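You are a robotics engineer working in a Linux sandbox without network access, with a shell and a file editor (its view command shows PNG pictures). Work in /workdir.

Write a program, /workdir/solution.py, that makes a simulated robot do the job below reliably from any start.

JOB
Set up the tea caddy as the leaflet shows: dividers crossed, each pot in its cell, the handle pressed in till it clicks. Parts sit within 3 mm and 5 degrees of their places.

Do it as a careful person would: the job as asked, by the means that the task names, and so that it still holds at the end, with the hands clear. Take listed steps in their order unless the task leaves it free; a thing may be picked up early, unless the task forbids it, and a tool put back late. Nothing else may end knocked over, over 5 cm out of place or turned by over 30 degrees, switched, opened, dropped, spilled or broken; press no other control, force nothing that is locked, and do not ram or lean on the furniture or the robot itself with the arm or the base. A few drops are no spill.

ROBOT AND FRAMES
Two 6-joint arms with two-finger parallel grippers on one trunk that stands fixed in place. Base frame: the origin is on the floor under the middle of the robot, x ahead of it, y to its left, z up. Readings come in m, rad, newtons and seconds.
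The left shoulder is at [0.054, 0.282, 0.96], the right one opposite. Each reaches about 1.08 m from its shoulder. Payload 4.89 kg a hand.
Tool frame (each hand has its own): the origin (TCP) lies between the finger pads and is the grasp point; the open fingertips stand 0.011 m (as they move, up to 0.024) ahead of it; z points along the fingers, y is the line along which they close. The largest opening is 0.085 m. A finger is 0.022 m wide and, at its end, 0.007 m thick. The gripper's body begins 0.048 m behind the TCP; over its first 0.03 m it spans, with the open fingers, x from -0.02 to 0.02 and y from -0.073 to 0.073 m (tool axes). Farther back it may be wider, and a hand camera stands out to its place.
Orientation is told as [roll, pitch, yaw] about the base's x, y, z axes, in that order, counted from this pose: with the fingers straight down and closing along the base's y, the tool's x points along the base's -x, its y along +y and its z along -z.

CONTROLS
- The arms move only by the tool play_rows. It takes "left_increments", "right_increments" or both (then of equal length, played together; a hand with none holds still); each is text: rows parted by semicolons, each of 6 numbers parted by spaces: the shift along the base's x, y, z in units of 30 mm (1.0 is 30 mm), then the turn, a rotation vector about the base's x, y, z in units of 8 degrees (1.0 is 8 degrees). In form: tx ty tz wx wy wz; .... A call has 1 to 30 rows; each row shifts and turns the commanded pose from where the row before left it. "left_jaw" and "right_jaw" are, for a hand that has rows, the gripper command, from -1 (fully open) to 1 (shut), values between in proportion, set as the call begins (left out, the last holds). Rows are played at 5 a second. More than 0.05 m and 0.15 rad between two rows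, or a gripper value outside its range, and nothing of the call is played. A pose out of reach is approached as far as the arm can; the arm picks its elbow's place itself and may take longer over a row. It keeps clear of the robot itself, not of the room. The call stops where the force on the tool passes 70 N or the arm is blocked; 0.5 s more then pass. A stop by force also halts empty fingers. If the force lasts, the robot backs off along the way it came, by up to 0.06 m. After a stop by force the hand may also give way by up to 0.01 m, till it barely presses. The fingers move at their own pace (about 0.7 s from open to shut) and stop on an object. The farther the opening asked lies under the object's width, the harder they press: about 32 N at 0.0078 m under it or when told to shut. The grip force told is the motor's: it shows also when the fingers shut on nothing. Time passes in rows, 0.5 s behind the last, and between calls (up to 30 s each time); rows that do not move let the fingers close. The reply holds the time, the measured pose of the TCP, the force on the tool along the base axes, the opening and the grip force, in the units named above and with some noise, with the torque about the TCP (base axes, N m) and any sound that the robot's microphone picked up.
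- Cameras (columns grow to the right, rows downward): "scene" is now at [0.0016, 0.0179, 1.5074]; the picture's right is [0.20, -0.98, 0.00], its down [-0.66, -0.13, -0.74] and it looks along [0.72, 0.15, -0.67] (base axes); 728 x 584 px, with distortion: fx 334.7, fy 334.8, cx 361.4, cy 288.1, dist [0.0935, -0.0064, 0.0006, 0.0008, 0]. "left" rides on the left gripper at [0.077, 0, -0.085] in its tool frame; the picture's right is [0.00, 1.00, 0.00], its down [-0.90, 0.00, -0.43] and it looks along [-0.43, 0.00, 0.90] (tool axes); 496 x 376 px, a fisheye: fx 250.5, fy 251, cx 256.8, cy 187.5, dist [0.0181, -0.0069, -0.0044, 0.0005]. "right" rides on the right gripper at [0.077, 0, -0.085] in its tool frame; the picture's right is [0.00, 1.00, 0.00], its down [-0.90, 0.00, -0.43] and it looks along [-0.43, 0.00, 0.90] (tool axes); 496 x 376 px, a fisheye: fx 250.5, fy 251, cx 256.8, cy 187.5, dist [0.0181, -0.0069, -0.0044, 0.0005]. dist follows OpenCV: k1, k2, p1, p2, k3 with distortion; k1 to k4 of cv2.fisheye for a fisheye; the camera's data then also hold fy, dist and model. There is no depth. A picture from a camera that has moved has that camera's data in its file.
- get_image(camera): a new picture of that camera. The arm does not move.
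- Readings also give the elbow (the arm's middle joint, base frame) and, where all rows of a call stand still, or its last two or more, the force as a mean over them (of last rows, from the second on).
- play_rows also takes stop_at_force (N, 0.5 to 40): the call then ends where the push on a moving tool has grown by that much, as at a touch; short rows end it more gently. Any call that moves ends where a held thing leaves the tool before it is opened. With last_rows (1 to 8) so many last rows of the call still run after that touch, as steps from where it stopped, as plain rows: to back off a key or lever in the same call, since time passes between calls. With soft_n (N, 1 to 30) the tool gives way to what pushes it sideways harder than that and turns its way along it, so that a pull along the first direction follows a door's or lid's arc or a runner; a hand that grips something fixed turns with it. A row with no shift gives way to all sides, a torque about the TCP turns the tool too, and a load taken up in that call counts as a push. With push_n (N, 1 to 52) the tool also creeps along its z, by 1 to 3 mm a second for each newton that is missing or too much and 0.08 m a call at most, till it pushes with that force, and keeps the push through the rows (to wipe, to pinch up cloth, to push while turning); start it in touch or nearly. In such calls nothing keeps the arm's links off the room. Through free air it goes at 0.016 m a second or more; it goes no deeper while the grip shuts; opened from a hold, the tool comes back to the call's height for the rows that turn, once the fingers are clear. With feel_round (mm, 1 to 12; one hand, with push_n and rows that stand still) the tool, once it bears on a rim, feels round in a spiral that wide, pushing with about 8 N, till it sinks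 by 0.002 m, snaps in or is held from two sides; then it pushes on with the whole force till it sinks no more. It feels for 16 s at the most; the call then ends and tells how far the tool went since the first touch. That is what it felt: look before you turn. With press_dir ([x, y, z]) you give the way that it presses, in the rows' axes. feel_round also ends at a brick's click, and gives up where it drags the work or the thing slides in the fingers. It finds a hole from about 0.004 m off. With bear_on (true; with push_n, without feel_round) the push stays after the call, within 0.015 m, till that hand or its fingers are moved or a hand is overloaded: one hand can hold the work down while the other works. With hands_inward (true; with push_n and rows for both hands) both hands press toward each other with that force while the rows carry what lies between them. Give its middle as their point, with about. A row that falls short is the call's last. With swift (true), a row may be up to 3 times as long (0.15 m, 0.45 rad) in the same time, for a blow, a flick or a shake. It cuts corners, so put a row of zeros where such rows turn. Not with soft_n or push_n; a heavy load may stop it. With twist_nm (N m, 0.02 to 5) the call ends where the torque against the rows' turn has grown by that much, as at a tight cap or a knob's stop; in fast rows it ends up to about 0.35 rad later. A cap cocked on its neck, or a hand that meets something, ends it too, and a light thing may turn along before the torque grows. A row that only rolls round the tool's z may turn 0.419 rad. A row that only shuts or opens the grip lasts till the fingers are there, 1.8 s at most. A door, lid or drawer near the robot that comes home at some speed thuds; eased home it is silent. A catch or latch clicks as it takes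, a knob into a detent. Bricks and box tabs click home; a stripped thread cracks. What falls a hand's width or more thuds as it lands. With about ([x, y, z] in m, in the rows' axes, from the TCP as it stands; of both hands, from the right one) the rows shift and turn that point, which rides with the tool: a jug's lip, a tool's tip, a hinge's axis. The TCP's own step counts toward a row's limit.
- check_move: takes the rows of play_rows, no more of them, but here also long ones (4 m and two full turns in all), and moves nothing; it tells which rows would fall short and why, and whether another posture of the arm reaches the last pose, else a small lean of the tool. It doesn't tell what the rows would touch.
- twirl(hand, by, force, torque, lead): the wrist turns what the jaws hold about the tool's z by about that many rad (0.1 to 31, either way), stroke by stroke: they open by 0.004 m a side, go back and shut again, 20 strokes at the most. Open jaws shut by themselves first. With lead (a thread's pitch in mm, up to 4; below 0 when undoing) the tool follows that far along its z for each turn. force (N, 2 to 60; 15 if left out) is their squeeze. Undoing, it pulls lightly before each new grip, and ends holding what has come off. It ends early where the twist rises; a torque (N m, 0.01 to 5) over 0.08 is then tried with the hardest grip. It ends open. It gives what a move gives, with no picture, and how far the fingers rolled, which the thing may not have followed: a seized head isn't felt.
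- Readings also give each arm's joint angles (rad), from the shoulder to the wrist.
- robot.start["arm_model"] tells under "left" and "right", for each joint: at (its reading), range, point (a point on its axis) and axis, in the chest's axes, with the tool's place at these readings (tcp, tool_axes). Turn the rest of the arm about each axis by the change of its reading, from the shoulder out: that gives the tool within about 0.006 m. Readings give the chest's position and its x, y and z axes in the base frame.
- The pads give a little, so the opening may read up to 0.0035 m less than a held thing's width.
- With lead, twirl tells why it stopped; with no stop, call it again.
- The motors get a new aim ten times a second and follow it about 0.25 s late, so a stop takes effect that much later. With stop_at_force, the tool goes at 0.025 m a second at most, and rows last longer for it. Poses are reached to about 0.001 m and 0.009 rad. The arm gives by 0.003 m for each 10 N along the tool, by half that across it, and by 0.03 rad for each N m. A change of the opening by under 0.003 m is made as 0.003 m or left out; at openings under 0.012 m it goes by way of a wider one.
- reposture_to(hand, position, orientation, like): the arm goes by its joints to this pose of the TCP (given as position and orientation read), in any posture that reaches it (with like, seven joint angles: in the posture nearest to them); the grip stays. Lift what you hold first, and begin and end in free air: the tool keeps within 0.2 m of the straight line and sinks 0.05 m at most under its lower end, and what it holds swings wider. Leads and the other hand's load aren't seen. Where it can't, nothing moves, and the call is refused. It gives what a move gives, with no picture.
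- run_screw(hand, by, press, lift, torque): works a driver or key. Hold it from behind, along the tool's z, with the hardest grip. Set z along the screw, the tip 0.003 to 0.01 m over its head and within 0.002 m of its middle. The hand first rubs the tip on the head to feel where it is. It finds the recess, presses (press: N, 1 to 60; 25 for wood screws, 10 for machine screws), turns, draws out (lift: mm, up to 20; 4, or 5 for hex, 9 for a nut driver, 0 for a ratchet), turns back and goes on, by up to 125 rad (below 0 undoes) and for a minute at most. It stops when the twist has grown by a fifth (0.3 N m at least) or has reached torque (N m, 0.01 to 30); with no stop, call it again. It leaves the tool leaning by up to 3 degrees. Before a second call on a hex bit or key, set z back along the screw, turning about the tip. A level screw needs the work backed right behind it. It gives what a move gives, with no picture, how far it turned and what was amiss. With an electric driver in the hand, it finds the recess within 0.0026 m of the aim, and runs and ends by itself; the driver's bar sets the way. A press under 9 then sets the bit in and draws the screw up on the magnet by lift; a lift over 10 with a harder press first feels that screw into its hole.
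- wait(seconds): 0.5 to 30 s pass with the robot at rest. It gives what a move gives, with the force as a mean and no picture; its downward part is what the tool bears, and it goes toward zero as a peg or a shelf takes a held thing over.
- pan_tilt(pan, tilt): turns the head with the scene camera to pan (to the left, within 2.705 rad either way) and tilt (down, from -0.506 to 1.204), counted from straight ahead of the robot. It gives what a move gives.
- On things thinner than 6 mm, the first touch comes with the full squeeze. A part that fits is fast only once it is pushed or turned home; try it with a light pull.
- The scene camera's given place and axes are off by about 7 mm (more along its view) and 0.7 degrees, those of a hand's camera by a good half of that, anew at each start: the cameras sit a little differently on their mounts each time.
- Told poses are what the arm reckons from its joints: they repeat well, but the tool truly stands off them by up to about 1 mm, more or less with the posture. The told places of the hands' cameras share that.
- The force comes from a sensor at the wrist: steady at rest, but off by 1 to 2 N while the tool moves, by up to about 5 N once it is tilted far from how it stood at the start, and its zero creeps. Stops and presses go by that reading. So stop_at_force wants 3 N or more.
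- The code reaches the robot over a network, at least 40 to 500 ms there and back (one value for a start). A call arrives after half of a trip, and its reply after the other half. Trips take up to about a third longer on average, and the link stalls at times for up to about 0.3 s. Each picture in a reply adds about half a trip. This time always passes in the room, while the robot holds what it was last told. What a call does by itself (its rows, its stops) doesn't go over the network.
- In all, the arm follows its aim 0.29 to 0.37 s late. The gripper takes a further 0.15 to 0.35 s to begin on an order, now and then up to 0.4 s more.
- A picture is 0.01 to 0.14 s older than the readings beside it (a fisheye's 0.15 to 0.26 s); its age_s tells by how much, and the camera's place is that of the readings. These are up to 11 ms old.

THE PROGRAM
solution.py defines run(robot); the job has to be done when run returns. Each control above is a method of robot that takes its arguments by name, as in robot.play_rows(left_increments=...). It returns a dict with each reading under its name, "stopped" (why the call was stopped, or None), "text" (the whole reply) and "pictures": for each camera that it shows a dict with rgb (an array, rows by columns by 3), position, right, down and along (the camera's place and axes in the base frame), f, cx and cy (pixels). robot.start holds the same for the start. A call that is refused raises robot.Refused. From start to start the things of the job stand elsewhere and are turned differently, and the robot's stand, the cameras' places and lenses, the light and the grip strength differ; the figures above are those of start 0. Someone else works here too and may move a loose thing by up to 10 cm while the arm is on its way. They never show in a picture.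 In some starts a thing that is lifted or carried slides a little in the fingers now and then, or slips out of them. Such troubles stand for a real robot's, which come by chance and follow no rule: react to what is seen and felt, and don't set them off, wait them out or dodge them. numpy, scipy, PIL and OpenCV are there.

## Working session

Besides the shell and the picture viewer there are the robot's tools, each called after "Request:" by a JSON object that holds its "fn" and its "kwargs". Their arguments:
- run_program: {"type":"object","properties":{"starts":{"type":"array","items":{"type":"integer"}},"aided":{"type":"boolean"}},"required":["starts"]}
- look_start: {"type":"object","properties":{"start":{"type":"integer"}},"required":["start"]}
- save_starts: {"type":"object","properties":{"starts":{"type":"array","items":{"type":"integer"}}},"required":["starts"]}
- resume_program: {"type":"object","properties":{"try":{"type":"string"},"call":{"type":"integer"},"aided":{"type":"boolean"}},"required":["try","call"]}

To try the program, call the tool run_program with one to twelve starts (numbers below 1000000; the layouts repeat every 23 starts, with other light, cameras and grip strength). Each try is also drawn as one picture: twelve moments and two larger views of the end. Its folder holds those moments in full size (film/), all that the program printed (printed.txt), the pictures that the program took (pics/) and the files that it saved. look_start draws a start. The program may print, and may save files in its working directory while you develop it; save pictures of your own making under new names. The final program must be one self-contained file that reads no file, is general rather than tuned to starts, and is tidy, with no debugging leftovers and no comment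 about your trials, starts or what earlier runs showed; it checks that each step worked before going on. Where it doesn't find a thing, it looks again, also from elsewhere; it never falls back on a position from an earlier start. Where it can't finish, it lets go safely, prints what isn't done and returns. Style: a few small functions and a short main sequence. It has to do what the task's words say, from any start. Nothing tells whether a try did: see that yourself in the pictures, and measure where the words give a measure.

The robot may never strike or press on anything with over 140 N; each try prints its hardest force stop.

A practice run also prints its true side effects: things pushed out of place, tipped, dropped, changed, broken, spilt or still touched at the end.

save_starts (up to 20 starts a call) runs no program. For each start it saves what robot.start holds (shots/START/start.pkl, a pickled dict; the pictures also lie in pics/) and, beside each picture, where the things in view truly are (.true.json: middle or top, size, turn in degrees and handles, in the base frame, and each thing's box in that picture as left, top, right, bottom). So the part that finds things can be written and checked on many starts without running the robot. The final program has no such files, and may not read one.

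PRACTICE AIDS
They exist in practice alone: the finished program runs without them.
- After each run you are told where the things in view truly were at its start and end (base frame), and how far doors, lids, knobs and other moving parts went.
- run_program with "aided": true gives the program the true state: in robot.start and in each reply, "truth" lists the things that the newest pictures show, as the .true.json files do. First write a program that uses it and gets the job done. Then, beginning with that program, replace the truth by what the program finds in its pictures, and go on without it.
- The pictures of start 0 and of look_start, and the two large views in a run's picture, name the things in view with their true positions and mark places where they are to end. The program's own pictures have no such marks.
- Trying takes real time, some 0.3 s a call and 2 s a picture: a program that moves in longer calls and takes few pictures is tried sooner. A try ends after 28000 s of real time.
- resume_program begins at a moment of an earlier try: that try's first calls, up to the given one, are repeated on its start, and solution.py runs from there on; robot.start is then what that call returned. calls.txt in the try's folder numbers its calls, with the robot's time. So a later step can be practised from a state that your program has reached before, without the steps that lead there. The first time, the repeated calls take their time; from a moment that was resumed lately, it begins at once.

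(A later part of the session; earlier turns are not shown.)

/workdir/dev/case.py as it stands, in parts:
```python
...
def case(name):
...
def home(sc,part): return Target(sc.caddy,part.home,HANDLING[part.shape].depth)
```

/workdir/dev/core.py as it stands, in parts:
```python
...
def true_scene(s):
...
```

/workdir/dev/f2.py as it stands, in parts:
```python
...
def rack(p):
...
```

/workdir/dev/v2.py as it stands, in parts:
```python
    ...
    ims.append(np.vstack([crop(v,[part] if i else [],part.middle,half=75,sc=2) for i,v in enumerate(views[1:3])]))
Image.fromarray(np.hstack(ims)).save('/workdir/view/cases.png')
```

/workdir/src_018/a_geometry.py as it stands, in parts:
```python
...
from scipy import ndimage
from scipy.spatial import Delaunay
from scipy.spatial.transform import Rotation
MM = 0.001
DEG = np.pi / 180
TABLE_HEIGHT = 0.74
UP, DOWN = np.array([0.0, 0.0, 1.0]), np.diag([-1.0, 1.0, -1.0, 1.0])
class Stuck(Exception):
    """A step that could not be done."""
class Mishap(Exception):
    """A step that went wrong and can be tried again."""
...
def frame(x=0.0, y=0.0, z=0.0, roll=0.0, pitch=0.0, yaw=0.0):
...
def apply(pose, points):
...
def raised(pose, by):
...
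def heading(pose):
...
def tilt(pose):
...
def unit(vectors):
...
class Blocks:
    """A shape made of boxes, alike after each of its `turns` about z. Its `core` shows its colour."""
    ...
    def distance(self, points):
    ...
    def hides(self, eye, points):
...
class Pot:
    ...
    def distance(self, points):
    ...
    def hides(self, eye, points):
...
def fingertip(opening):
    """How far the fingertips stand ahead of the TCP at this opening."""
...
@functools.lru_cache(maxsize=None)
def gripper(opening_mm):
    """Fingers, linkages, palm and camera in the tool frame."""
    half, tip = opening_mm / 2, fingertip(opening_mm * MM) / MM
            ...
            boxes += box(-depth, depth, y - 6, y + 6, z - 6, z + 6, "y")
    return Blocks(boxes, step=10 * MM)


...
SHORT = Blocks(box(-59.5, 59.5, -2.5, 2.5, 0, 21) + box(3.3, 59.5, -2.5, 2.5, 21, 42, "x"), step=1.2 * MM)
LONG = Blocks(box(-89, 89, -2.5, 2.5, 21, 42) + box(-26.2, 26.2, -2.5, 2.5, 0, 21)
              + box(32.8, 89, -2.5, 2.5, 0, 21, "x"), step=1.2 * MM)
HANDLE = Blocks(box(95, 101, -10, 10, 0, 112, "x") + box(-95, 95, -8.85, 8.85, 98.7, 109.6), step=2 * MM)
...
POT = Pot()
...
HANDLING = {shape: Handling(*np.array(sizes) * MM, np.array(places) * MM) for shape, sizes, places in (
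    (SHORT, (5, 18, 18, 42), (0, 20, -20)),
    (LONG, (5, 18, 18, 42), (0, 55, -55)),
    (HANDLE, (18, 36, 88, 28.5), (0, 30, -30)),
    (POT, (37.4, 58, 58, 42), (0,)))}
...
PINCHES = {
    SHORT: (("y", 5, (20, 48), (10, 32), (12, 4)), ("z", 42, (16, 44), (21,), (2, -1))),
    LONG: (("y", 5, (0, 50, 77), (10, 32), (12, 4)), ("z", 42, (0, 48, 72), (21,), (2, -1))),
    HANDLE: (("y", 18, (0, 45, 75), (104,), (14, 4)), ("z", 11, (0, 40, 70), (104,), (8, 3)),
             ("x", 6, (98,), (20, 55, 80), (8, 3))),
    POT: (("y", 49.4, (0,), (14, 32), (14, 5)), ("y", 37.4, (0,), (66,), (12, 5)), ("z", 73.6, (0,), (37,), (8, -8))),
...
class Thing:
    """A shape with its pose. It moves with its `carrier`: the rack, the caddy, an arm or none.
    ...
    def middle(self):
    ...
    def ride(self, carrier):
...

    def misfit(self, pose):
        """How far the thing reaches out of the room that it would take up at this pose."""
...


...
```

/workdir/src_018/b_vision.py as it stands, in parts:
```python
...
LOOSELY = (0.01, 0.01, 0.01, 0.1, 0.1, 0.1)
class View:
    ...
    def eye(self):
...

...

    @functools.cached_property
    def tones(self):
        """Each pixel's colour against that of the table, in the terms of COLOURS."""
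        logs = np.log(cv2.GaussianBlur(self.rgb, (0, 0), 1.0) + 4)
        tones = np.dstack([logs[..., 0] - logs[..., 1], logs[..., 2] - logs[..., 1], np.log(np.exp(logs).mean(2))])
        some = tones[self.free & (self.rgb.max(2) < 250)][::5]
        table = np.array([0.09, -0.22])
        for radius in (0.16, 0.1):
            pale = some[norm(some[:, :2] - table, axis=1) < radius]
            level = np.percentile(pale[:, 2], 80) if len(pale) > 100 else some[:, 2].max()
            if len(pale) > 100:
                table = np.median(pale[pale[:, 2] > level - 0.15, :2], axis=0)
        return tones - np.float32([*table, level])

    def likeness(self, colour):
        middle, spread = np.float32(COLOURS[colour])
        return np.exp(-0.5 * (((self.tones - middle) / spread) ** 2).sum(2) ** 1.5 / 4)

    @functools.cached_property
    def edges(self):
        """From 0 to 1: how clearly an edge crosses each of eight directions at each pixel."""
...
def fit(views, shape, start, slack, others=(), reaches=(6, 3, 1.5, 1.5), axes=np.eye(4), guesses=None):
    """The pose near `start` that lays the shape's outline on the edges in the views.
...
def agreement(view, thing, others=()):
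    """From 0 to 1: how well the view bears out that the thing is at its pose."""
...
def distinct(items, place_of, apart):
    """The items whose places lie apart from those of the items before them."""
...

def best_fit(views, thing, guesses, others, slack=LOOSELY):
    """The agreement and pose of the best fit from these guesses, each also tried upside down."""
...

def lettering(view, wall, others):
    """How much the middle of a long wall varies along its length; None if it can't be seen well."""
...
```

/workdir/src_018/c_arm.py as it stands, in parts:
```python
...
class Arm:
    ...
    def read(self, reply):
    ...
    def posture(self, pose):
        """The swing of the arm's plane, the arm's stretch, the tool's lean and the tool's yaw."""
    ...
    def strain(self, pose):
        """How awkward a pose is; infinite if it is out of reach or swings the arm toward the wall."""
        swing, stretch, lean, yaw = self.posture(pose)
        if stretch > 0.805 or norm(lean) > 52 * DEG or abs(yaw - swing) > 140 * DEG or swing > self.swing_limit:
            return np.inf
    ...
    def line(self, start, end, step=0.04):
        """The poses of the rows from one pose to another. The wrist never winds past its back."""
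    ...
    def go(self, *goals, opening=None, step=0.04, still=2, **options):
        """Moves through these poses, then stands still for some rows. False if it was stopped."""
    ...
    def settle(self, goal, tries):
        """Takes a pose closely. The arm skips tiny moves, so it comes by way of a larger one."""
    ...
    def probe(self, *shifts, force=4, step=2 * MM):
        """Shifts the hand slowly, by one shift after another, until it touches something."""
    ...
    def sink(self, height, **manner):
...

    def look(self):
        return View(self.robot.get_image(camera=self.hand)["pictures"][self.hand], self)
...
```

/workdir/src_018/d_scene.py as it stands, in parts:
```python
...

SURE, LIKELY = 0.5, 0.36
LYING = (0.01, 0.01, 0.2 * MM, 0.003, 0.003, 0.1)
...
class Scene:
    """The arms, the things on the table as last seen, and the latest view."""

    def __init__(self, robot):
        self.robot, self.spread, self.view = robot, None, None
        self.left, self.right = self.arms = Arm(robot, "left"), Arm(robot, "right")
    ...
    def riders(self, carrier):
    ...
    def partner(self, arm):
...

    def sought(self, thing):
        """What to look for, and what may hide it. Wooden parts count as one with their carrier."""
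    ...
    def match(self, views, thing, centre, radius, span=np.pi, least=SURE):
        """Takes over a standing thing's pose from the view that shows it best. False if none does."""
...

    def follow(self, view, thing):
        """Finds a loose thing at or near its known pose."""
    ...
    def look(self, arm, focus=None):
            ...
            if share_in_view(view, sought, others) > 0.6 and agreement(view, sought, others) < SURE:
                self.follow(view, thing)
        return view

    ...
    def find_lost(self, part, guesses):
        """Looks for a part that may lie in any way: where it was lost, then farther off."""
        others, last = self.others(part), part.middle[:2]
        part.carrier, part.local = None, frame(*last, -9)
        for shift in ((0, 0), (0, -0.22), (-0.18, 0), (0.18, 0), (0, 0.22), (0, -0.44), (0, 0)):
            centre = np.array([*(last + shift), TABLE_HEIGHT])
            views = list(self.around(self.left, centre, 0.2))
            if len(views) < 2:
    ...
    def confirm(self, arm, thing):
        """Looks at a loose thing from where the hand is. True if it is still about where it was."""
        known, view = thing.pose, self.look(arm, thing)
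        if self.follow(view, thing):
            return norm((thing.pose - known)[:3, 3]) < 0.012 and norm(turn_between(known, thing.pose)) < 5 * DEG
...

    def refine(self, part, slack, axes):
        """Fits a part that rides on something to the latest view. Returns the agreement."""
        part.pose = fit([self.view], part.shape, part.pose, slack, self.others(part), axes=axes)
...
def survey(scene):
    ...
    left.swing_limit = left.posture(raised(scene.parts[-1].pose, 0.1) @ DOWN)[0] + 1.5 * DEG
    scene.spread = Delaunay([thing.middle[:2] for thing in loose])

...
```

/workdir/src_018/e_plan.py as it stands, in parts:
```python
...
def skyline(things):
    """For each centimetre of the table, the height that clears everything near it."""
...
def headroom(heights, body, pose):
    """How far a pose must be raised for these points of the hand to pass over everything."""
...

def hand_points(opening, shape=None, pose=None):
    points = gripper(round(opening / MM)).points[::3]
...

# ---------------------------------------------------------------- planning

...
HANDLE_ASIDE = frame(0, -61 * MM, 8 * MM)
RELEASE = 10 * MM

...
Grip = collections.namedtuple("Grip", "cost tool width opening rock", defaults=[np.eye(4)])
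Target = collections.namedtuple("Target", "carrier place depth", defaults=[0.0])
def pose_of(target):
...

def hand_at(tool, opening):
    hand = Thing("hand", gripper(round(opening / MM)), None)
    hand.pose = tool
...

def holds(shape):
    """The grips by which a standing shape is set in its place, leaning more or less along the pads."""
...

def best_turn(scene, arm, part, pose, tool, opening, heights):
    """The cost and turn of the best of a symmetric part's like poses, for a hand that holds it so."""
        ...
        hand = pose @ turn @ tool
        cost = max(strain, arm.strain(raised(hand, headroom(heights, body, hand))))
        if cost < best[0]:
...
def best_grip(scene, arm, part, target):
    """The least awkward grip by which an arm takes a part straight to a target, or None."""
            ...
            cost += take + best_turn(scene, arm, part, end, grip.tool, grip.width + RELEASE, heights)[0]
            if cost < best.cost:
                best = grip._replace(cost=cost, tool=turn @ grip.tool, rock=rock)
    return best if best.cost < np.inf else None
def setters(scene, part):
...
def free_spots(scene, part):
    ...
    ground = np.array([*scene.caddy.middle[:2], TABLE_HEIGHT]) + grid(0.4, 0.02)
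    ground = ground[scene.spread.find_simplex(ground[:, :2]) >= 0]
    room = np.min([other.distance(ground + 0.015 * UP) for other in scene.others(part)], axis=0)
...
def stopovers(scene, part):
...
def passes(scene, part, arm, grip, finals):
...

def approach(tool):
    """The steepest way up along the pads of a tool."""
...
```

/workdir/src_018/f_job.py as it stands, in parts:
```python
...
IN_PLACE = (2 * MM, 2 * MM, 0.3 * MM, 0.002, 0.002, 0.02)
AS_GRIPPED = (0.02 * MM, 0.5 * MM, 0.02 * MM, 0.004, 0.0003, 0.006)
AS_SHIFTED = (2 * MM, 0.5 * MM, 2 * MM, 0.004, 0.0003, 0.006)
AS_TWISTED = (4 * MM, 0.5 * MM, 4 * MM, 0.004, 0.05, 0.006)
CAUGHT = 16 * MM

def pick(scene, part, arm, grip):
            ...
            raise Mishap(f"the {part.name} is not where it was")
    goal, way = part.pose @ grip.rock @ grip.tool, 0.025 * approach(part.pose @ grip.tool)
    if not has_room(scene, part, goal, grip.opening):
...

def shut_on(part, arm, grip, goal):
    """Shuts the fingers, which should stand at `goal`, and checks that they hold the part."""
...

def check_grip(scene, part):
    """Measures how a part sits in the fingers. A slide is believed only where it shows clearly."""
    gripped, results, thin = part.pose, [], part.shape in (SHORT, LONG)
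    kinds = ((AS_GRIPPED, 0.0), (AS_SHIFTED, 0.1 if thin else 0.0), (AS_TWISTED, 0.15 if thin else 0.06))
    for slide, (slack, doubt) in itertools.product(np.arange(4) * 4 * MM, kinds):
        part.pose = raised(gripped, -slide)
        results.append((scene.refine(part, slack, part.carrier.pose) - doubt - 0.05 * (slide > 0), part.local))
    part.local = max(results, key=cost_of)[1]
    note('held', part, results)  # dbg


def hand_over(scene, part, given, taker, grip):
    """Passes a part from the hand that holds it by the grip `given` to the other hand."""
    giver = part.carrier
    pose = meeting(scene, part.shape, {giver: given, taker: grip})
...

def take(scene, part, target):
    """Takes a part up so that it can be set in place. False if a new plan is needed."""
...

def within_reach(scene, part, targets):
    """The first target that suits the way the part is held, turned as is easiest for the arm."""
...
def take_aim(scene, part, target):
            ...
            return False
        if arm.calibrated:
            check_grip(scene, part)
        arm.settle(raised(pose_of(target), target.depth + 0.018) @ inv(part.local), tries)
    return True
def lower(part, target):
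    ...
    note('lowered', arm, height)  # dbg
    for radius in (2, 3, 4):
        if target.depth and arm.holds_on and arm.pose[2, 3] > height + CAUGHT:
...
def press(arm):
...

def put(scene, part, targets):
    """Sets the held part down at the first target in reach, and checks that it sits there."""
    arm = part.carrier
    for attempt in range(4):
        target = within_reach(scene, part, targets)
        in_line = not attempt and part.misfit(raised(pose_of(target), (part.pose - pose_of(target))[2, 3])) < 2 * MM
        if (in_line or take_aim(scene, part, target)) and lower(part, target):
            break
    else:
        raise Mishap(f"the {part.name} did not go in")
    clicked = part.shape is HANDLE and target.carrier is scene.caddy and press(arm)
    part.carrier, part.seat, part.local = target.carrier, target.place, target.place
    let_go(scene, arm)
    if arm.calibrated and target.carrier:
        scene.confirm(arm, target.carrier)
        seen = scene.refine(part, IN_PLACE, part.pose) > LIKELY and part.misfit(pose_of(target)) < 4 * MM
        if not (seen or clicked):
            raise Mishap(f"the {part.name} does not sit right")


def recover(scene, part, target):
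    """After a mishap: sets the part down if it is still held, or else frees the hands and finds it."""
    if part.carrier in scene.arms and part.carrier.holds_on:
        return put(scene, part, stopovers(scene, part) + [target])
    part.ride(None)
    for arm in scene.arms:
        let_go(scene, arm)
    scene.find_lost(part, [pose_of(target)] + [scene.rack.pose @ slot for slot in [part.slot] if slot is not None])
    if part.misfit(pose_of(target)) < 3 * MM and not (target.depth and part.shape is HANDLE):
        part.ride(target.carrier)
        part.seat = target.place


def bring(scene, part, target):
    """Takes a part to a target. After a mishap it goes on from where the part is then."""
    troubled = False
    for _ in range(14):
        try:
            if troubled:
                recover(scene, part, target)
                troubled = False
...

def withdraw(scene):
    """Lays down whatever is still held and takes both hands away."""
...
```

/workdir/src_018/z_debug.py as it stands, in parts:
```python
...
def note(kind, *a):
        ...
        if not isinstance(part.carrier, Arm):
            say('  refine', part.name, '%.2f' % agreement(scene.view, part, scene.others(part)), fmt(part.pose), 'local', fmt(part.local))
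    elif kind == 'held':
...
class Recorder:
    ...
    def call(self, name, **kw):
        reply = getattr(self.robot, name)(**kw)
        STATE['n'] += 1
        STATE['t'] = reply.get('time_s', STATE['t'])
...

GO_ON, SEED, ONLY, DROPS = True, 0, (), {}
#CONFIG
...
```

```bash
cd /workdir && python - <<'E'
import re
def sub(f, a, b, n=1):
    s=open(f).read(); assert s.count(a)>=1, (f,a); assert n!=1 or s.count(a)==1,(f,a,s.count(a)); open(f,'w').write(s.replace(a,b))
A,B,C,D,P,J,Z=['src/'+n for n in ('a_geometry.py','b_vision.py','c_arm.py','d_scene.py','e_plan.py','f_job.py','z_debug.py')]
# ---- geometry
sub(A,'''def gripper(opening_mm):
    """Fingers, linkages, palm and camera in the tool frame."""''','''def gripper(opening_mm, margin=0.0):
    """Fingers, linkages, palm and camera in the tool frame, grown sideways by a margin."""''')
sub(A,'''    return Blocks(boxes, step=10 * MM)''','''    return Blocks(np.array(boxes) + np.outer([-1, 1], [margin, margin, 0]), step=10 * MM)''')
sub(A,'''("z", 42, (16, 44), (21,), (2, -1))''','''("z", 42, (16, 44), (21,), (1.5, -0.5))''')
sub(A,'''("z", 42, (0, 48, 72), (21,), (2, -1))''','''("z", 42, (0, 48, 72), (21,), (1.5, -0.5))''')
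sub(A,'''("z", 11, (0, 40, 70), (104,), (8, 3))''','''("z", 16, (0, 40, 70), (104,), (8, 3))''')
sub(A,'''    def misfit(self, pose):''','''    def gap(self, other):
        return min(self.distance(other.points).min(), other.distance(self.points).min())

    def misfit(self, pose):''')
# ---- vision
s=open(B).read(); i=s.index('def best_fit'); j=s.index('def lettering')
s=s[:i]+'''def plausibility(thing, others):
    """From 0 to 1; less where a thing would float, or sink into the table or into other things."""
    gap = min(thing.points[:, 2].min() - TABLE_HEIGHT, *map(thing.gap, others))
    inside = np.any([other.distance(apply(thing.pose, thing.shape.core)) < 0 for other in others], axis=0)
    return (1 - inside.mean()) * (1.0 if abs(gap) < 4 * MM else 0.6)


def best_fit(views, thing, guesses, others):
    """The agreement and pose of the best fit from these guesses, each also tried upside down."""
    known, matches = thing.pose, []
    flip = frame(*thing.shape.middle, roll=np.pi) @ frame(*-thing.shape.middle)
    for guess, side in itertools.product(guesses, (np.eye(4), flip)):
        thing.pose = fit(views, thing.shape, guess @ side, LOOSELY, others)
        scores = sorted(agreement(view, thing, others) for view in views)
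        matches.append((np.mean(scores[len(views) // 3:]) * plausibility(thing, others), thing.pose))
    thing.pose = known
    return max(matches, key=cost_of)


'''+s[j:]
open(B,'w').write(s)
# ---- arm
sub(C,'''        swing, stretch, lean, yaw = self.posture(pose)
        if stretch > 0.805 or norm(lean) > 52 * DEG or abs''','''        if tilt(pose) < 128 * DEG:
            return np.inf
        swing, stretch, lean, yaw = self.posture(pose)
        if stretch > 0.805 or abs''')
# ---- scene
sub(D,'SURE, LIKELY = 0.5, 0.36','SURE, LIKELY, FAINT = 0.5, 0.36, 0.22')
sub(D,'''    """The arms, the things on the table as last seen, and the latest view."""''','''    """The arms, the things on the table as last seen, the latest view, and the grips that missed."""''')
sub(D,'self.robot, self.spread, self.view = robot, None, None','self.robot, self.spread, self.view, self.misses = robot, None, None, []')
s=open(D).read(); i=s.index('    def follow('); j=s.index('    def look(')
s=s[:i]+'''    def follow(self, thing):
        """Finds a loose thing in the latest view, at or near its known pose."""
        if thing in self.parts and not thing.stands:
            known, seen = thing.pose, self.refine(thing, LYING) > FAINT
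            thing.pose = thing.pose if seen else known
            return seen
        return any(self.match([self.view], thing, thing.middle, *manner)
                   for manner in ((0.02, 6 * DEG), (0.13, 40 * DEG), (0.02, 6 * DEG, LIKELY)))

'''+s[j:]
open(D,'w').write(s)
sub(D,'self.follow(view, thing)\n        return view','self.follow(thing)\n        return view')
sub(D,'''        known, view = thing.pose, self.look(arm, thing)
        if self.follow(view, thing):''','''        known = thing.pose
        self.look(arm, thing)
        if self.follow(thing):''')
sub(D,'def refine(self, part, slack, axes):\n        """Fits a part that rides on something to the latest view.','def refine(self, part, slack, axes=np.eye(4)):\n        """Fits a part to the latest view.')
sub(D,'''        others, last = self.others(part), part.middle[:2]
        part.carrier, part.local = None, frame(*last, -9)
        for shift in ((0, 0), (0, -0.22), (-0.18, 0), (0.18, 0), (0, 0.22), (0, -0.44), (0, 0)):
            centre = np.array([*(last + shift), TABLE_HEIGHT])
            views''','''        others, last, guesses = self.others(part), part.middle[:2], guesses + [part.pose]
        part.carrier, part.local = None, frame(*last, -9)
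        shifts = np.array([(0, 0), (0, -0.22), (-0.18, 0), (0.18, 0), (0, 0.22), (-0.18, -0.3), (0.18, -0.3), (0, -0.5)])
        places = distinct(np.clip(last + shifts, self.spread.min_bound, self.spread.max_bound), np.array, 0.08)
        for place in places + places[:1]:
            centre = np.array([*place, TABLE_HEIGHT])
            views''')
sub(D,'scene.spread = Delaunay([thing.middle[:2] for thing in loose])','scene.spread = Delaunay([thing.middle[:2] for thing in loose])')
# ---- plan
s=open(P).read()
i=s.index('def hand_points'); j=s.index('# ---------------------------------------------------------------- planning')
s=s[:i]+'''def pad_axes(tool):
    """A tool's axes, turned about the line on which the fingers close so that z rises most steeply."""
    closing, axes = tool[:3, 1], np.eye(4)
    up = unit(UP - closing[2] * closing)
    axes[:3, :3] = np.column_stack([np.cross(closing, up), closing, up])
    return axes


def backed_off(heights, body, pose):
    """A pose drawn up along the pads until these points of the hand pass over everything."""
    way = pad_axes(pose)[:3, 2]
    for _ in range(3):
        pose = frame(*way / way[2] * headroom(heights, body, pose)) @ pose
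    return pose


def hand_points(opening, shape=None, pose=None):
    points = gripper(round(opening / MM)).points[::3]
    return points if shape is None else np.vstack([points, apply(pose, shape.points[::5])])


def travel(scene, arm, goal, opening=None, alone=True):
    """Lifts the hand, takes it over everything in its way, and ends at a safe height over `goal`."""
    other, load = scene.partner(arm), scene.riders(arm)
    if alone and norm((other.aim - other.rest)[:3, 3]) > 0.02:
        travel(scene, other, other.rest, alone=False)
    heights = skyline([thing for thing in scene.things if thing.carrier not in scene.arms])
    body = hand_points(opening or arm.opening, *[item for part in load for item in (part.shape, part.local)])
    for _ in range(3):
        start, end = (backed_off(heights, body, pose) for pose in (arm.aim, goal))
        lift = (start - arm.aim)[:3, 3]
        rise = [frame(*by * unit(lift)) @ arm.aim for by in (0.004, 0.014, 0.034) if by < norm(lift)]
        rise += [start] * 2 * (lift[2] > 0.01).item()
        if lift[2] > 0.02 and opening:
            arm.go(start, step=0.025, still=0)
            rise = []
        poses = arm.line(start, end)
        lifts = ndimage.maximum_filter1d([headroom(heights, body, pose) for pose in poses], 3)
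        over = [raised(pose, by) for pose, by in zip(poses[:-1], lifts)]
        arrived = arm.go(*rise, *over, end, opening=opening, step=0.048)
        if load and not arm.holds_on:
            raise Mishap(f"the {load[0].name} slipped out")
        if arrived:
            return
    raise Mishap(f"the {arm.hand} arm did not get through")


'''+s[j:]
s=s.replace("rise += [start] * 2 * (lift[2] > 0.01).item()","rise += [start, start] if lift[2] > 0.01 else []")
i=s.index('def approach(tool)')
s=s[:i]+'''def open_pinches(scene, part, margin):
    """The arms and pinches that can get at a fallen part, the best first."""
    pose, heights = part.pose, skyline(scene.things)
    options = [(grip.cost + arm.strain(pose @ grip.tool) + (not arm.calibrated) + doubt(scene, pose @ grip.tool), arm, grip)
               for arm in scene.arms for grip in pinches(part.shape)]
    for _, arm, grip in sorted((option for option in options if option[0] < np.inf), key=cost_of):
        over = backed_off(heights, hand_points(grip.opening), pose @ grip.tool)
        if arm.strain(raised(over, 0.02)) < np.inf and has_room(scene.things, pose @ grip.tool, grip.opening, margin):
            yield arm, grip


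def plan_rescue(scene, part, targets):
    """Steps that pinch a fallen part and pass it from hand to hand until it is held rightly, or None."""
    finals, heights = {arm: [] for arm in scene.arms}, skyline(scene.others(part))
    for arm, grip in itertools.product(setters(scene, part), sorted(holds(part.shape), key=cost_of)[:5]):
        if any(best_turn(scene, arm, part, pose_of(target), grip.tool, grip.width + RELEASE, heights)[0] < np.inf
               for target in targets):
            finals[arm] += [grip._replace(tool=frame(yaw=turn) @ grip.tool) for turn in part.shape.turns]
    for arm, grip in open_pinches(scene, part, 2 * MM):
        steps = passes(scene, part, arm, grip, finals)
        if steps:
            return [(arm, grip), *steps]
    return None


def plan(scene, part, targets):
    """The steps, each an arm and its grip, that take a part to one of the targets, or None."""
    for target, arm in itertools.product(targets[:1 if part.carrier else None], setters(scene, part)):
        grip = best_grip(scene, arm, part, target)
        if grip:
            return [(arm, grip)]
    return plan_rescue(scene, part, targets)


def slides(scene, part):
    """The level shifts by which a part can slide without running into anything, the best first."""
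    found, points = [], part.points
    for angle in heading(part.pose) + np.arange(24) * 15 * DEG:
        for length in np.arange(40) * 5 * MM:
            shift = length * np.array([np.cos(angle), np.sin(angle), 0])
            gap = min(other.distance(points + shift + 3 * MM * UP).min() for other in scene.others(part))
            if length > 0 and gap < -1.8 * MM:
                break
            if round(length / MM) % 20 == 15:
                inside = np.clip(part.middle[:2] + shift[:2], scene.spread.min_bound, scene.spread.max_bound)
                found.append((length + 3 * norm(part.middle[:2] + shift[:2] - inside), shift))
    return [shift for _, shift in sorted(found, key=cost_of)]


def presses(arm, part):
    """Poses in which the fingertips stand just over a fallen part, near its middle; the best first."""
    points = apply(part.pose, part.shape.core)
    tools = [(20 * norm(point - points.mean(0)), frame(*point + 8 * MM * UP, pitch=lean * DEG, yaw=yaw * DEG) @ DOWN)
             for point, lean, yaw in itertools.product(points, (0, 20, -20, 40, -40), range(0, 360, 30))]
    tools = [(cost + arm.strain(tool @ frame(z=-fingertip(NARROW))), tool @ frame(z=-fingertip(NARROW))) for cost, tool in tools]
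    return [tool for cost, tool in sorted(tools, key=cost_of) if cost < np.inf]


def plan_drag(scene, part):
    """A pose that presses on a fallen part, and a shift that draws it to where it can be pinched."""
    arm, others, start = scene.left, scene.others(part), part.pose
    tools = [tool for tool in presses(arm, part) if has_room(others, tool, NARROW, 2 * MM)][:30]
    for shift in slides(scene, part):
        part.pose = frame(*shift) @ start
        free, part.pose = any(open_pinches(scene, part, 5 * MM)), start
        for tool in tools if free else []:
            way = [frame(*share * shift) @ tool for share in np.linspace(1, 0, 8)]
            if all(arm.strain(raised(pose, 0.08)) < np.inf and has_room(others, pose, NARROW, MM) for pose in way):
                return tool, shift
    raise Stuck(f"no way was found to move the {part.name}")
'''
open(P,'w').write(s)
sub(P,'RELEASE = 10 * MM','RELEASE, NARROW = 10 * MM, 6 * MM')
sub(P,'''def hand_at(tool, opening):
    hand = Thing("hand", gripper(round(opening / MM)), None)''','''def hand_at(tool, opening, margin=0.0):
    hand = Thing("hand", gripper(round(opening / MM), margin), None)''')
sub(P,'''def holds(shape):''','''def has_room(things, tool, opening, margin):
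    """Whether the open hand can come down along its pads to this pose, with a margin at its sides."""
    hand, far = hand_at(tool, opening, margin), 100 * pad_axes(tool)[:3, 2]
    points = apply(tool, hand.shape.points)
    points = points[points[:, 2] < TABLE_HEIGHT + 0.135]
    return all(points[:, 2] > TABLE_HEIGHT + 0.5 * MM) and not any(
        thing.hides(tool[:3, 3] + far, points).any() or hand.hides(tool[:3, 3] - far, apply(thing.pose, thing.shape.points)).any()
        for thing in things if norm(thing.middle - tool[:3, 3]) < 0.25)


def doubt(scene, tool):
    """How many grips much like this one have missed."""
    return sum(norm((tool - miss)[:3, 3]) < 0.012 and abs(tool[:3, 1] @ miss[:3, 1]) > 0.9 for miss in scene.misses)


def holds(shape):''')
s=open(P).read(); i=s.index('@functools.cache\ndef pinches'); j=s.index('def best_turn')
s=s[:i]+'''@functools.cache
def pinches(shape):
    """Grips from all sides of a shape."""
    grips, closing = [], {"x": frame(yaw=np.pi / 2), "y": np.eye(4), "z": frame(roll=np.pi / 2)}
    sides, leans = np.arange(4) * 90 * DEG, np.arange(-3, 4) * 15 * DEG
    for rank, (axis, width, xs, zs, depths) in enumerate(PINCHES[shape]):
        shut, width = gripper(round(width) + 2), width * MM
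        turns = shape.turns[::2] if shape is POT and axis == "y" else (0.0, np.pi)
        for x, z, depth, side, lean in itertools.product({*xs, *np.negative(xs)}, zs, depths, sides, leans):
            tips = frame(x * MM, 0, z * MM) @ closing[axis] @ frame(pitch=side) @ frame(z=depth * MM - 0.011 * abs(np.sin(lean)))
            tool = tips @ frame(pitch=lean) @ frame(z=-fingertip(width))
            cost = 0.15 * rank + 0.4 * (depth < depths[0]) + 0.003 * abs(x)
            for turn in turns:
                turned = frame(yaw=turn) @ tool if len(turns) > 2 else tool @ frame(yaw=turn)
                if shut.distance(apply(inv(turned), shape.points[::4])).min() > 0:
                    grips.append(Grip(cost, turned, width, min(width + 0.014, 0.085)))
    return sorted(grips, key=cost_of)


'''+s[j:]
open(P,'w').write(s)
sub(P,'''        cost = max(strain, arm.strain(raised(hand, headroom(heights, body, hand))))''','''        cost = max(strain, arm.strain(backed_off(heights, body, hand))) + doubt(scene, hand)''')
sub(P,'''            if cost < best.cost:
                best = grip._replace''','''            if cost < best.cost and has_room(scene.things, start @ turn @ grip.tool, grip.opening, 0.7 * MM):
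                best = grip._replace''')
# ---- job
s=open(J).read()
s=s.replace('''AS_GRIPPED = (0.02 * MM, 0.5 * MM, 0.02 * MM, 0.004, 0.0003, 0.006)
AS_SHIFTED = (2 * MM, 0.5 * MM, 2 * MM, 0.004, 0.0003, 0.006)
AS_TWISTED = (4 * MM, 0.5 * MM, 4 * MM, 0.004, 0.05, 0.006)
''','''AS_GRIPPED = np.array([0.02 * MM, 0.5 * MM, 0.02 * MM, 0.004, 0.0003, 0.006])
AS_SHIFTED = np.array([2 * MM, 0.5 * MM, 2 * MM, 0.004, 0.0003, 0.006])
AS_TWISTED = np.array([4 * MM, 0.5 * MM, 4 * MM, 0.004, 0.05, 0.006])
''')
i=s.index('    goal, way = part.pose'); j=s.index('def shut_on')
s=s[:i]+'''    goal = part.pose @ grip.rock @ grip.tool
    if not has_room(scene.things, goal, grip.opening, 0.0):
        return False
    arm.settle(backed_off(skyline(scene.things), hand_points(grip.opening), goal), 2)
    arm.probe((goal - arm.pose)[:3, 3] @ pad_axes(goal)[:3, 2] * pad_axes(goal)[:3, 2], force=5, step=4 * MM)
    scene.misses.append(goal)
    shut_on(part, arm, grip, goal)
    scene.misses.clear()
    return True


'''+s[j:]
s=s.replace('''    arm.settle(backed_off(skyline(scene.things), hand_points(grip.opening), goal), 2)
    arm.probe((goal - arm.pose)[:3, 3] @ pad_axes(goal)[:3, 2] * pad_axes(goal)[:3, 2], force=5, step=4 * MM)
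''','''    over = backed_off(skyline(scene.things), hand_points(grip.opening), goal)
    arm.settle(over, 2)
    arm.probe((goal - over)[:3, 3], force=5, step=4 * MM)
''')
i=s.index('def check_grip'); j=s.index('def hand_over')
s=s[:i]+'''def check_grip(scene, part):
    """Measures how a part sits in the fingers, and returns the agreement. A slide must show clearly."""
    gripped, results, thin = part.pose, [], part.shape in (SHORT, LONG)
    kinds = ((AS_GRIPPED, 0.0), (AS_SHIFTED, 0.1 if thin else 0.0), (AS_TWISTED, 0.15 if thin else 0.06))
    for slide, (slack, penalty) in itertools.product(np.arange(4) * 4 * MM, kinds):
        part.pose = raised(gripped, -slide)
        score = scene.refine(part, slack * [0.03 if thin else 1, 1, 1, 1, 1, 1], pad_axes(part.carrier.pose))
        results.append((score - penalty - 0.05 * (slide > 0), part.local))
    score, part.local = max(results, key=cost_of)
    note('held', part, results)  # dbg
    return score


'''+s[j:]
i=s.index('def take(scene'); j=s.index('def within_reach')
s=s[:i]+'''def drag(scene, part):
    """Draws a fallen part out of a tight spot with the fingertips pressed on it."""
    arm, (tool, shift) = scene.left, plan_drag(scene, part)
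    note('say', 'DRAG', part.name, fmt(tool @ DOWN), np.round(shift * 1e3))  # dbg
    travel(scene, arm, tool, opening=NARROW)
    arm.sink(tool[2, 3] - 0.02, step=4 * MM)
    arm.go(frame(*shift) @ arm.aim, step=6 * MM, push_n=5, press_dir=[0, 0, -1])
    part.pose = frame(*shift) @ part.pose


'''+s[j:]
s=s.replace('''        if arm.calibrated:
            check_grip(scene, part)
''','''        if arm.calibrated and check_grip(scene, part) < 0.3 and part.shape is not POT:
            lay_down(scene, part)
            raise Mishap(f"the {part.name} sat askew in the fingers")
''')
s=s.replace('for radius in (2, 3, 4):','for radius in (2, 3):')
i=s.index('def put(scene'); j=s.index('def withdraw')
s=s[:i]+'''def put(scene, part, targets):
    """Sets the held part down at the first target in reach. True if it is seen or heard to sit there."""
    arm = part.carrier
    for attempt in range(3):
        target = within_reach(scene, part, targets)
        in_line = not attempt and part.misfit(raised(pose_of(target), (part.pose - pose_of(target))[2, 3])) < 2 * MM
        if (in_line or take_aim(scene, part, target)) and lower(part, target):
            break
    else:
        raise Mishap(f"the {part.name} did not go in")
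    clicked = part.shape is HANDLE and target.carrier is scene.caddy and press(arm)
    seated = (part.pose - pose_of(target))[2, 3] < 3 * MM
    part.carrier, part.seat, part.local = target.carrier, target.place, target.place
    let_go(scene, arm)
    if arm.calibrated and target.carrier:
        scene.confirm(arm, target.carrier)
        seated &= scene.refine(part, IN_PLACE, part.pose) > LIKELY and part.misfit(pose_of(target)) < 4 * MM
    return seated or clicked


def advance(scene, part, target):
    """Takes a part to its target; a fallen one first to a stopover. False if it needs a new look then."""
    fallen, stops = tilt(part.pose) > 15 * DEG, stopovers(scene, part)
    targets = stops + [target] if fallen else [target] + stops
    steps = plan(scene, part, targets)
    if not steps:
        drag(scene, part)
        return False
    note('plan', part, steps)  # dbg
    if not pick(scene, part, *steps[0]):
        return True
    for (_, given), step in itertools.pairwise(steps):
        hand_over(scene, part, given, *step)
    return put(scene, part, targets) and not fallen


def recover(scene, part, target):
    """Sets the part down if it is still held, or else frees the hands and finds it. True if its pose is known."""
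    if part.carrier in scene.arms and part.carrier.holds_on:
        return put(scene, part, stopovers(scene, part) + [target])
    part.ride(None)
    for arm in scene.arms:
        let_go(scene, arm)
    scene.find_lost(part, [pose_of(target)] + [scene.rack.pose @ slot for slot in [part.slot] if slot is not None])
    if part.misfit(pose_of(target)) < 3 * MM and not (target.depth and part.shape is HANDLE):
        part.ride(target.carrier)
        part.seat = target.place
    return True


def bring(scene, part, target):
    """Takes a part to a target. After a mishap it goes on from where the part is then."""
    known = True
    for _ in range(24):
        if known and part.carrier is target.carrier and np.allclose(part.seat[:, 3], target.place[:, 3]):
            return
        try:
            known = (advance if known else recover)(scene, part, target)
        except Mishap as mishap:
            print(f"Trying again: {mishap}.")
            known = False
    raise Stuck(f"the {part.name} could not be put in its place")


'''+s[j:]
open(J,'w').write(s)
# ---- debug
sub(Z,'''        reply = getattr(self.robot, name)(**kw)
''','''        if STATE['n'] >= CAP:
            raise KeyError('CAP reached')
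        reply = getattr(self.robot, name)(**kw)
''')
sub(Z,'GO_ON, SEED, ONLY, DROPS = True, 0, (), {}','GO_ON, SEED, ONLY, DROPS, CAP = False, 0, (), {}, 520')
sub(Z,"say('  refine', part.name","say('  refine', part.name")
E
cat > dev/t3.py <<'E'
from core import *
for s in map(int,sys.argv[1:]):
    sc=true_scene(s); left=sc.arms[0]; h=sc.parts[-1]; t0=time.time()
    left.swing_limit = left.posture(raised(h.pose, 0.1) @ DOWN)[0] + 1.5 * DEG
    left.calibrated=True
    sc.spread = Delaunay([t.middle[:2] for t in sc.things if not t.carrier])
    o=['%d'%s]
    H=lambda p: Target(sc.caddy,p.home,HANDLING[p.shape].depth)
    for p,t in [(p,H(p)) for p in sc.parts[:2]]+[(h,Target(sc.rack,HANDLE_ASIDE))]+[(p,H(p)) for p in sc.parts[2:]]:
        steps=plan(sc,p,[t]+stopovers(sc,p))
        if steps:
            arm,g=steps[0]
            room=max([m for m in (0.7,1.5,3) if has_room(sc.things,p.pose@g.rock@g.tool,g.opening,m*MM)],default=0)
            p.carrier=arm; p.local=inv(g.tool); arm.held_width=g.width; cal=arm.calibrated; arm.calibrated=True
            r=within_reach(sc,p,[t]+stopovers(sc,p)); arm.calibrated=cal
            o.append('%s%.0f%s/%.1f%s%s%s'%(arm.hand[0],np.degrees(np.arccos(-g.tool[2,2])),'r' if g.rock[1,2] else '',g.cost,'' if room==3 else '(%s)'%room,'' if r.carrier is t.carrier else ' VIA','' if len(steps)==1 else ' STEPS'))
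        else: o.append('%s NONE'%p.colour[:3])
        p.carrier=t.carrier; p.local=p.seat=t.place
    print(' '.join(o),'%.1fs'%(time.time()-t0),np.round(sc.spread.min_bound,2),np.round(sc.spread.max_bound,2),flush=True)
E
cd dev && (python t3.py $(seq 0 11) > /tmp/a & python t3.py $(seq 12 22) > /tmp/b; wait; cat /tmp/a /tmp/b)
```

```text
0 l0/0.6 l0r/0.9(1.5) l0/0.0 l0r/0.5(1.5) l10/0.4 l30/1.2 l0/0.0 l10/0.5 l20/0.8 l30/1.4 l0/0.0 2.7s [ 0.71 -0.12] [0.97 0.35]
1 l0/0.5 l0r/0.8(1.5) l0/0.0 l0r/0.6(1.5) l0/0.0 l40/1.7 l0/0.0 l0/0.4 l10/0.7 l0/0.0 l0/0.0 2.2s [ 0.62 -0.09] [0.98 0.38]
2 l0/0.3 l0r/0.5(1.5) l0/0.0 l0r/0.8(1.5) l0/0.0 l0/0.1 l30/1.1 l0/0.0 l10/0.6 l0/0.1 l0/0.3 2.0s [ 0.61 -0.12] [0.93 0.39]
3 l0/0.3 l0r/0.5(1.5) l0/0.0 l0r/0.8(1.5) l20/0.8 l0/0.0 l0/0.0 l40/1.6 l30/1.1 l0/0.4 l0/0.2 2.3s [ 0.69 -0.11] [0.97 0.32]
4 l0/0.4 l0r/0.7(1.5) l0/0.0 l0r/0.6(1.5) l0/0.0 l10/0.6 l0/0.0 l10/0.4 l30/1.2 l0/0.0 l0/0.1 2.2s [ 0.61 -0.11] [0.95 0.38]
5 l0/0.5 l0r/0.8(1.5) l0/0.0 l0r/0.5(1.5) l0/0.0 l20/0.7 l0/0.0 l10/0.6 l0/0.2 l10/0.4 l0/0.0 2.2s [ 0.66 -0.17] [0.92 0.31]
6 l0/0.4 l0r/0.7(1.5) l0/0.0 l0r/0.6(1.5) l0/0.0 l20/1.0 l10/0.4 l0/0.0 l30/1.3 l0/0.0 l0/0.0 2.2s [ 0.62 -0.17] [0.9  0.33]
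7 l0/0.5 l0r/0.8(1.5) l0/0.0 l0r/0.5(1.5) l0/0.0 l0/0.0 l40/1.7 l0/0.0 l20/0.7 l0/0.1 l0/0.0 2.1s [ 0.62 -0.15] [0.94 0.34]
8 l0/0.3 l0r/0.6(1.5) l0/0.0 l0r/0.7(1.5) l0/0.0 l0/0.0 l10/0.5 l0/0.0 l30/1.5 l0/0.2 l0/0.1 2.2s [ 0.62 -0.12] [0.93 0.38]
9 l0/0.3 l0r/0.5(1.5) l0/0.2 l0r/0.8(1.5) l10/0.3 r40/1.8 l30/1.6 l0/0.0 l10/0.5 l0/0.1 l0/0.5 2.4s [ 0.68 -0.12] [1.05 0.36]
10 l0/0.5 l0r/0.8(1.5) l0/0.0 l0r/0.5(1.5) l30/1.4 l20/0.7 l20/0.8 l0/0.4 l0/0.1 l0/0.0 l0/0.0 2.3s [ 0.6  -0.18] [0.91 0.25]
11 l0/0.5 l0r/0.8(1.5) l0/0.0 l0r/0.5(1.5) l0/0.1 l0/0.0 l20/0.7 l0/0.1 l0/0.1 l0/0.1 l0/0.0 2.3s [ 0.62 -0.12] [0.93 0.37]
12 l0/0.3 l0r/0.5(1.5) l0/0.1 l0r/0.9(1.5) l10/0.3 l30/1.3 l20/0.8 l30/1.0 l0/0.1 l0/0.1 l0/0.3 2.6s [ 0.66 -0.17] [0.97 0.32]
13 l0/0.3 l0r/0.5(1.5) l0/0.0 l0r/0.8(1.5) l0/0.0 l0/0.1 l0/0.1 l0/0.0 l0/0.1 l0/0.1 l0/0.3 2.3s [0.38 0.36] [0.76 0.74]
14 l0/0.4 l0r/0.7(1.5) l0/0.0 l0r/0.6(1.5) l0/0.0 l0/0.3 l10/0.4 l20/0.7 l10/0.5 r20/1.2 l0/0.0 2.3s [ 0.65 -0.13] [1.   0.38]
15 l0/0.5 l0r/0.8(1.5) l0/0.0 l0r/0.5(1.5) l0/0.2 l20/1.1 l0/0.2 l10/0.8 l20/1.0 l0/0.0 l0/0.0 2.3s [ 0.7  -0.16] [0.98 0.33]
16 l0/0.6 l0r/0.9(1.5) l0/0.0 l0r/0.5(1.5) l10/0.6 l0/0.0 l0/0.0 l20/0.9 l40/1.8 l0/0.4 l0/0.0 2.2s [ 0.65 -0.14] [0.95 0.33]
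17 l0/0.3 l0r/0.5(1.5) l0/0.0 l0r/0.8(1.5) l20/0.7 l30/1.3 l10/0.4 l10/0.7 l30/1.3 l0/0.1 l0/0.3 2.3s [ 0.69 -0.18] [0.97 0.33]
18 l0/0.3 l0r/0.5(1.5) l0/0.0 l0r/0.9(1.5) l0/0.0 l30/1.1 l0/0.1 l0/0.0 l10/0.4 l0/0.2 l0/0.4 2.4s [ 0.69 -0.01] [0.96 0.44]
19 l0/0.3 l0r/0.5(1.5) l0/0.0 l0r/0.8(1.5) l10/0.6 l0/0.0 l0/0.0 l0/0.0 l20/0.8 l0/0.0 l0/0.2 2.3s [ 0.62 -0.16] [0.93 0.32]
20 l0/0.3 l0r/0.5(1.5) l0/0.0 l0r/0.8(1.5) l10/0.3 l20/0.7 l0/0.1 l0/0.0 l40/1.7 l0/0.1 l0/0.3 2.4s [ 0.68 -0.09] [0.99 0.33]
21 l0/0.5 l0r/0.8(1.5) l0/0.1 l0r/0.6(1.5) l0/0.0 l20/0.7 l0/0.1 l0/0.0 l0/0.0 l0/0.3 l0/0.1 2.1s [ 0.62 -0.04] [0.91 0.4 ]
22 l10/0.5 l10r/0.8(1.5) l0/0.1 l15r/1.6(1.5) l20/0.9 l30/1.3 l10/0.6 l45/1.9 l0/0.3 l0/0.2 l20/1.5 2.7s [ 0.69 -0.12] [1.   0.36]
```

```bash
cd /workdir && python - <<'E'
def sub(f, a, b):
    s=open(f).read(); assert s.count(a)==1,(f,a,s.count(a)); open(f,'w').write(s.replace(a,b))
A,B,C,D,P,J,Z=['src/'+n for n in ('a_geometry.py','b_vision.py','c_arm.py','d_scene.py','e_plan.py','f_job.py','z_debug.py')]
sub(A,'import Delaunay','import ConvexHull')
sub(D,'scene.spread = Delaunay(','scene.spread = ConvexHull(')
sub(D,'''    def sought(self, thing):''','''    def beyond(self, points):
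        """How far points lie outside the part of the table over which the things were spread."""
        return np.maximum(points[..., :2] @ self.spread.equations[:, :2].T + self.spread.equations[:, 2], 0).max(-1)

    def sought(self, thing):''')
sub(P,'ground = ground[scene.spread.find_simplex(ground[:, :2]) >= 0]','ground = ground[scene.beyond(ground) == 0]')
s=open(P).read(); i=s.index('def slides'); j=s.index('def plan_drag')
s=s[:i]+'''def slides(scene, part):
    """The level shifts by which a part can slide without running into anything, the best first."""
    options, points, others = [], part.points + 3 * MM * UP, scene.others(part)
    limit = max(0.05, scene.beyond(part.middle))
    for angle in heading(part.pose) + np.arange(24) * 15 * DEG:
        for steps in range(1, 41):
            shift = steps * 5 * MM * np.array([np.cos(angle), np.sin(angle), 0])
            beyond = scene.beyond(part.middle + shift)
            if beyond > limit or min(other.distance(points + shift).min() for other in others) < -1.5 * MM:
                break
            if steps % 4 == 0:
                options.append((norm(shift) + 2 * beyond, shift))
    return [shift for _, shift in sorted(options, key=cost_of)]


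def presses(arm, part):
    """Poses in which the fingertips stand just over a fallen part, the best first."""
    options, points = [], apply(part.pose, part.shape.core)
    for point, lean, yaw in itertools.product(points, (0, 20, -20, 40, -40), range(0, 360, 30)):
        tool = frame(*point + 8 * MM * UP, pitch=lean * DEG, yaw=yaw * DEG) @ DOWN @ frame(z=-fingertip(NARROW))
        options.append((20 * norm(point - points.mean(0)) + arm.strain(tool), tool))
    return [tool for cost, tool in sorted(options, key=cost_of) if cost < np.inf]


'''+s[j:]
open(P,'w').write(s)
E
sed -i 's/Delaunay/ConvexHull/' dev/*.py; ls cases | tr '\n' ' '
cat > dev/t6.py <<'E'
from case import *
from PIL import Image
def top(sc,part,extra):
    im=np.full((420,420,3),255,np.uint8); c=part.middle[:2]
    def px(p): return np.c_[210-(p[:,1]-c[1])*1000,210-(p[:,0]-c[0])*1000].astype(int)
    cv2.polylines(im,[px(sc.spread.points[sc.spread.vertices])],True,(200,200,255))
    for t in sc.things:
        if t.pose[2,3]>0:
            for q in px(apply(t.pose,t.shape.points)): cv2.circle(im,tuple(q),0,(255,0,0) if t is part else (90,90,90))
    for pts,col in extra:
        for q in px(pts): cv2.circle(im,tuple(q),1,col,-1)
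    return im
ims=[]
for n in sys.argv[1:]:
    sc,part,views,d=case(n); t0=time.time(); t=home(sc,part); stops=stopovers(sc,part)
    steps=plan(sc,part,stops+[t] if tilt(part.pose)>15*DEG else [t]+stops)
    low=lambda tool,op: (lambda p:p[p[:,2]<tool[2,3]+0.015])(apply(tool,gripper(round(op/MM)).points))
    if steps:
        o=' '.join('%s w%.0f c%.2f'%(a.hand,g.width*1e3,g.cost) for a,g in steps); g=steps[0][1]
        extra=[(low(part.pose@g.rock@g.tool,g.opening),(0,160,0))]
    else:
        try:
            tool,shift=plan_drag(sc,part); o='DRAG %s lean %.0f'%(np.round(shift*1e3),180-np.degrees(tilt(tool))); extra=[(low(tool,NARROW),(0,160,0)),(part.points+shift,(255,160,0))]
        except Stuck as e: o='STUCK'; extra=[]
    print(n,part.name,'tilt %.0f z %.0f plaus %.2f'%(np.degrees(tilt(part.pose)),part.middle[2]*1e3-740,plausibility(part,sc.others(part))),o,'%.1fs'%(time.time()-t0),flush=True)
    im=top(sc,part,extra); cv2.putText(im,n[4:],(3,14),0,0.5,(0,0,0)); ims.append(im)
while len(ims)%4: ims.append(ims[0]*0)
Image.fromarray(np.vstack([np.hstack(ims[i:i+4]) for i in range(0,len(ims),4)])).save('/workdir/view/cases.png')
E
cd dev; python t6.py 018_start17_0030 018_start17_0050 018_start17_0070 018_start19_0029 018_start19_0050 018_start20_0051 018_start21_0068 018_start21_0304 018_start21_0318 017_start18_0043
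```

```text
017_start18_0043.pkl 018_start17_0030.pkl 018_start17_0050.pkl 018_start17_0070.pkl 018_start17_0088.pkl 018_start19_0029.pkl 018_start19_0050.pkl 018_start19_0071.pkl 018_start19_0157.pkl 018_start19_0222.pkl 018_start20_0030.pkl 018_start20_0051.pkl 018_start20_0068.pkl 018_start20_0085.pkl 018_start20_0102.pkl 018_start20_0119.pkl 018_start20_0135.pkl 018_start20_0376.pkl 018_start20_0410.pkl 018_start20_0481.pkl 018_start20_0510.pkl 018_start20_0526.pkl 018_start21_0068.pkl 018_start21_0131.pkl 018_start21_0168.pkl 018_start21_0203.pkl 018_start21_0304.pkl 018_start21_0318.pkl 018_start21_0332.pkl 018_start21_0340.pkl 018_start21_0348.pkl 018_start21_0356.pkl 018_start21_0364.pkl 018_start21_0370.pkl 018_start21_0378.pkl 018_start21_0397.pkl 018_start21_0471.pkl 018_start17_0030 first short divider tilt 97 z 6 plaus 1.00 DRAG [-20.   1.   0.] lean 0 9.9s
018_start17_0050 second short divider tilt 150 z 26 plaus 1.00 STUCK 7.1s
018_start17_0070 handle tilt 94 z 23 plaus 1.00 left w16 c0.27 right w18 c0.14 left w18 c0.00 1.9s
018_start19_0029 first short divider tilt 90 z 2 plaus 1.00 DRAG [  4. -20.   0.] lean 0 9.5s
018_start19_0050 second short divider tilt 61 z 29 plaus 1.00 DRAG [  5. -19.   0.] lean 0 8.2s
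018_start20_0051 second short divider tilt 59 z 44 plaus 1.00 right w5 c0.06 left w5 c0.00 0.9s
018_start21_0068 first short divider tilt 23 z 52 plaus 1.00 left w5 c0.86 0.1s
018_start21_0304 sugar pot tilt 87 z 24 plaus 1.00 left w74 c0.30 right w37 c0.00 1.6s
018_start21_0318 sugar pot tilt 140 z 45 plaus 0.60 left w49 c0.00 right w37 c0.00 0.6s
017_start18_0043 second short divider tilt 8 z 30 plaus 1.00 left w5 c0.79 0.4s
```

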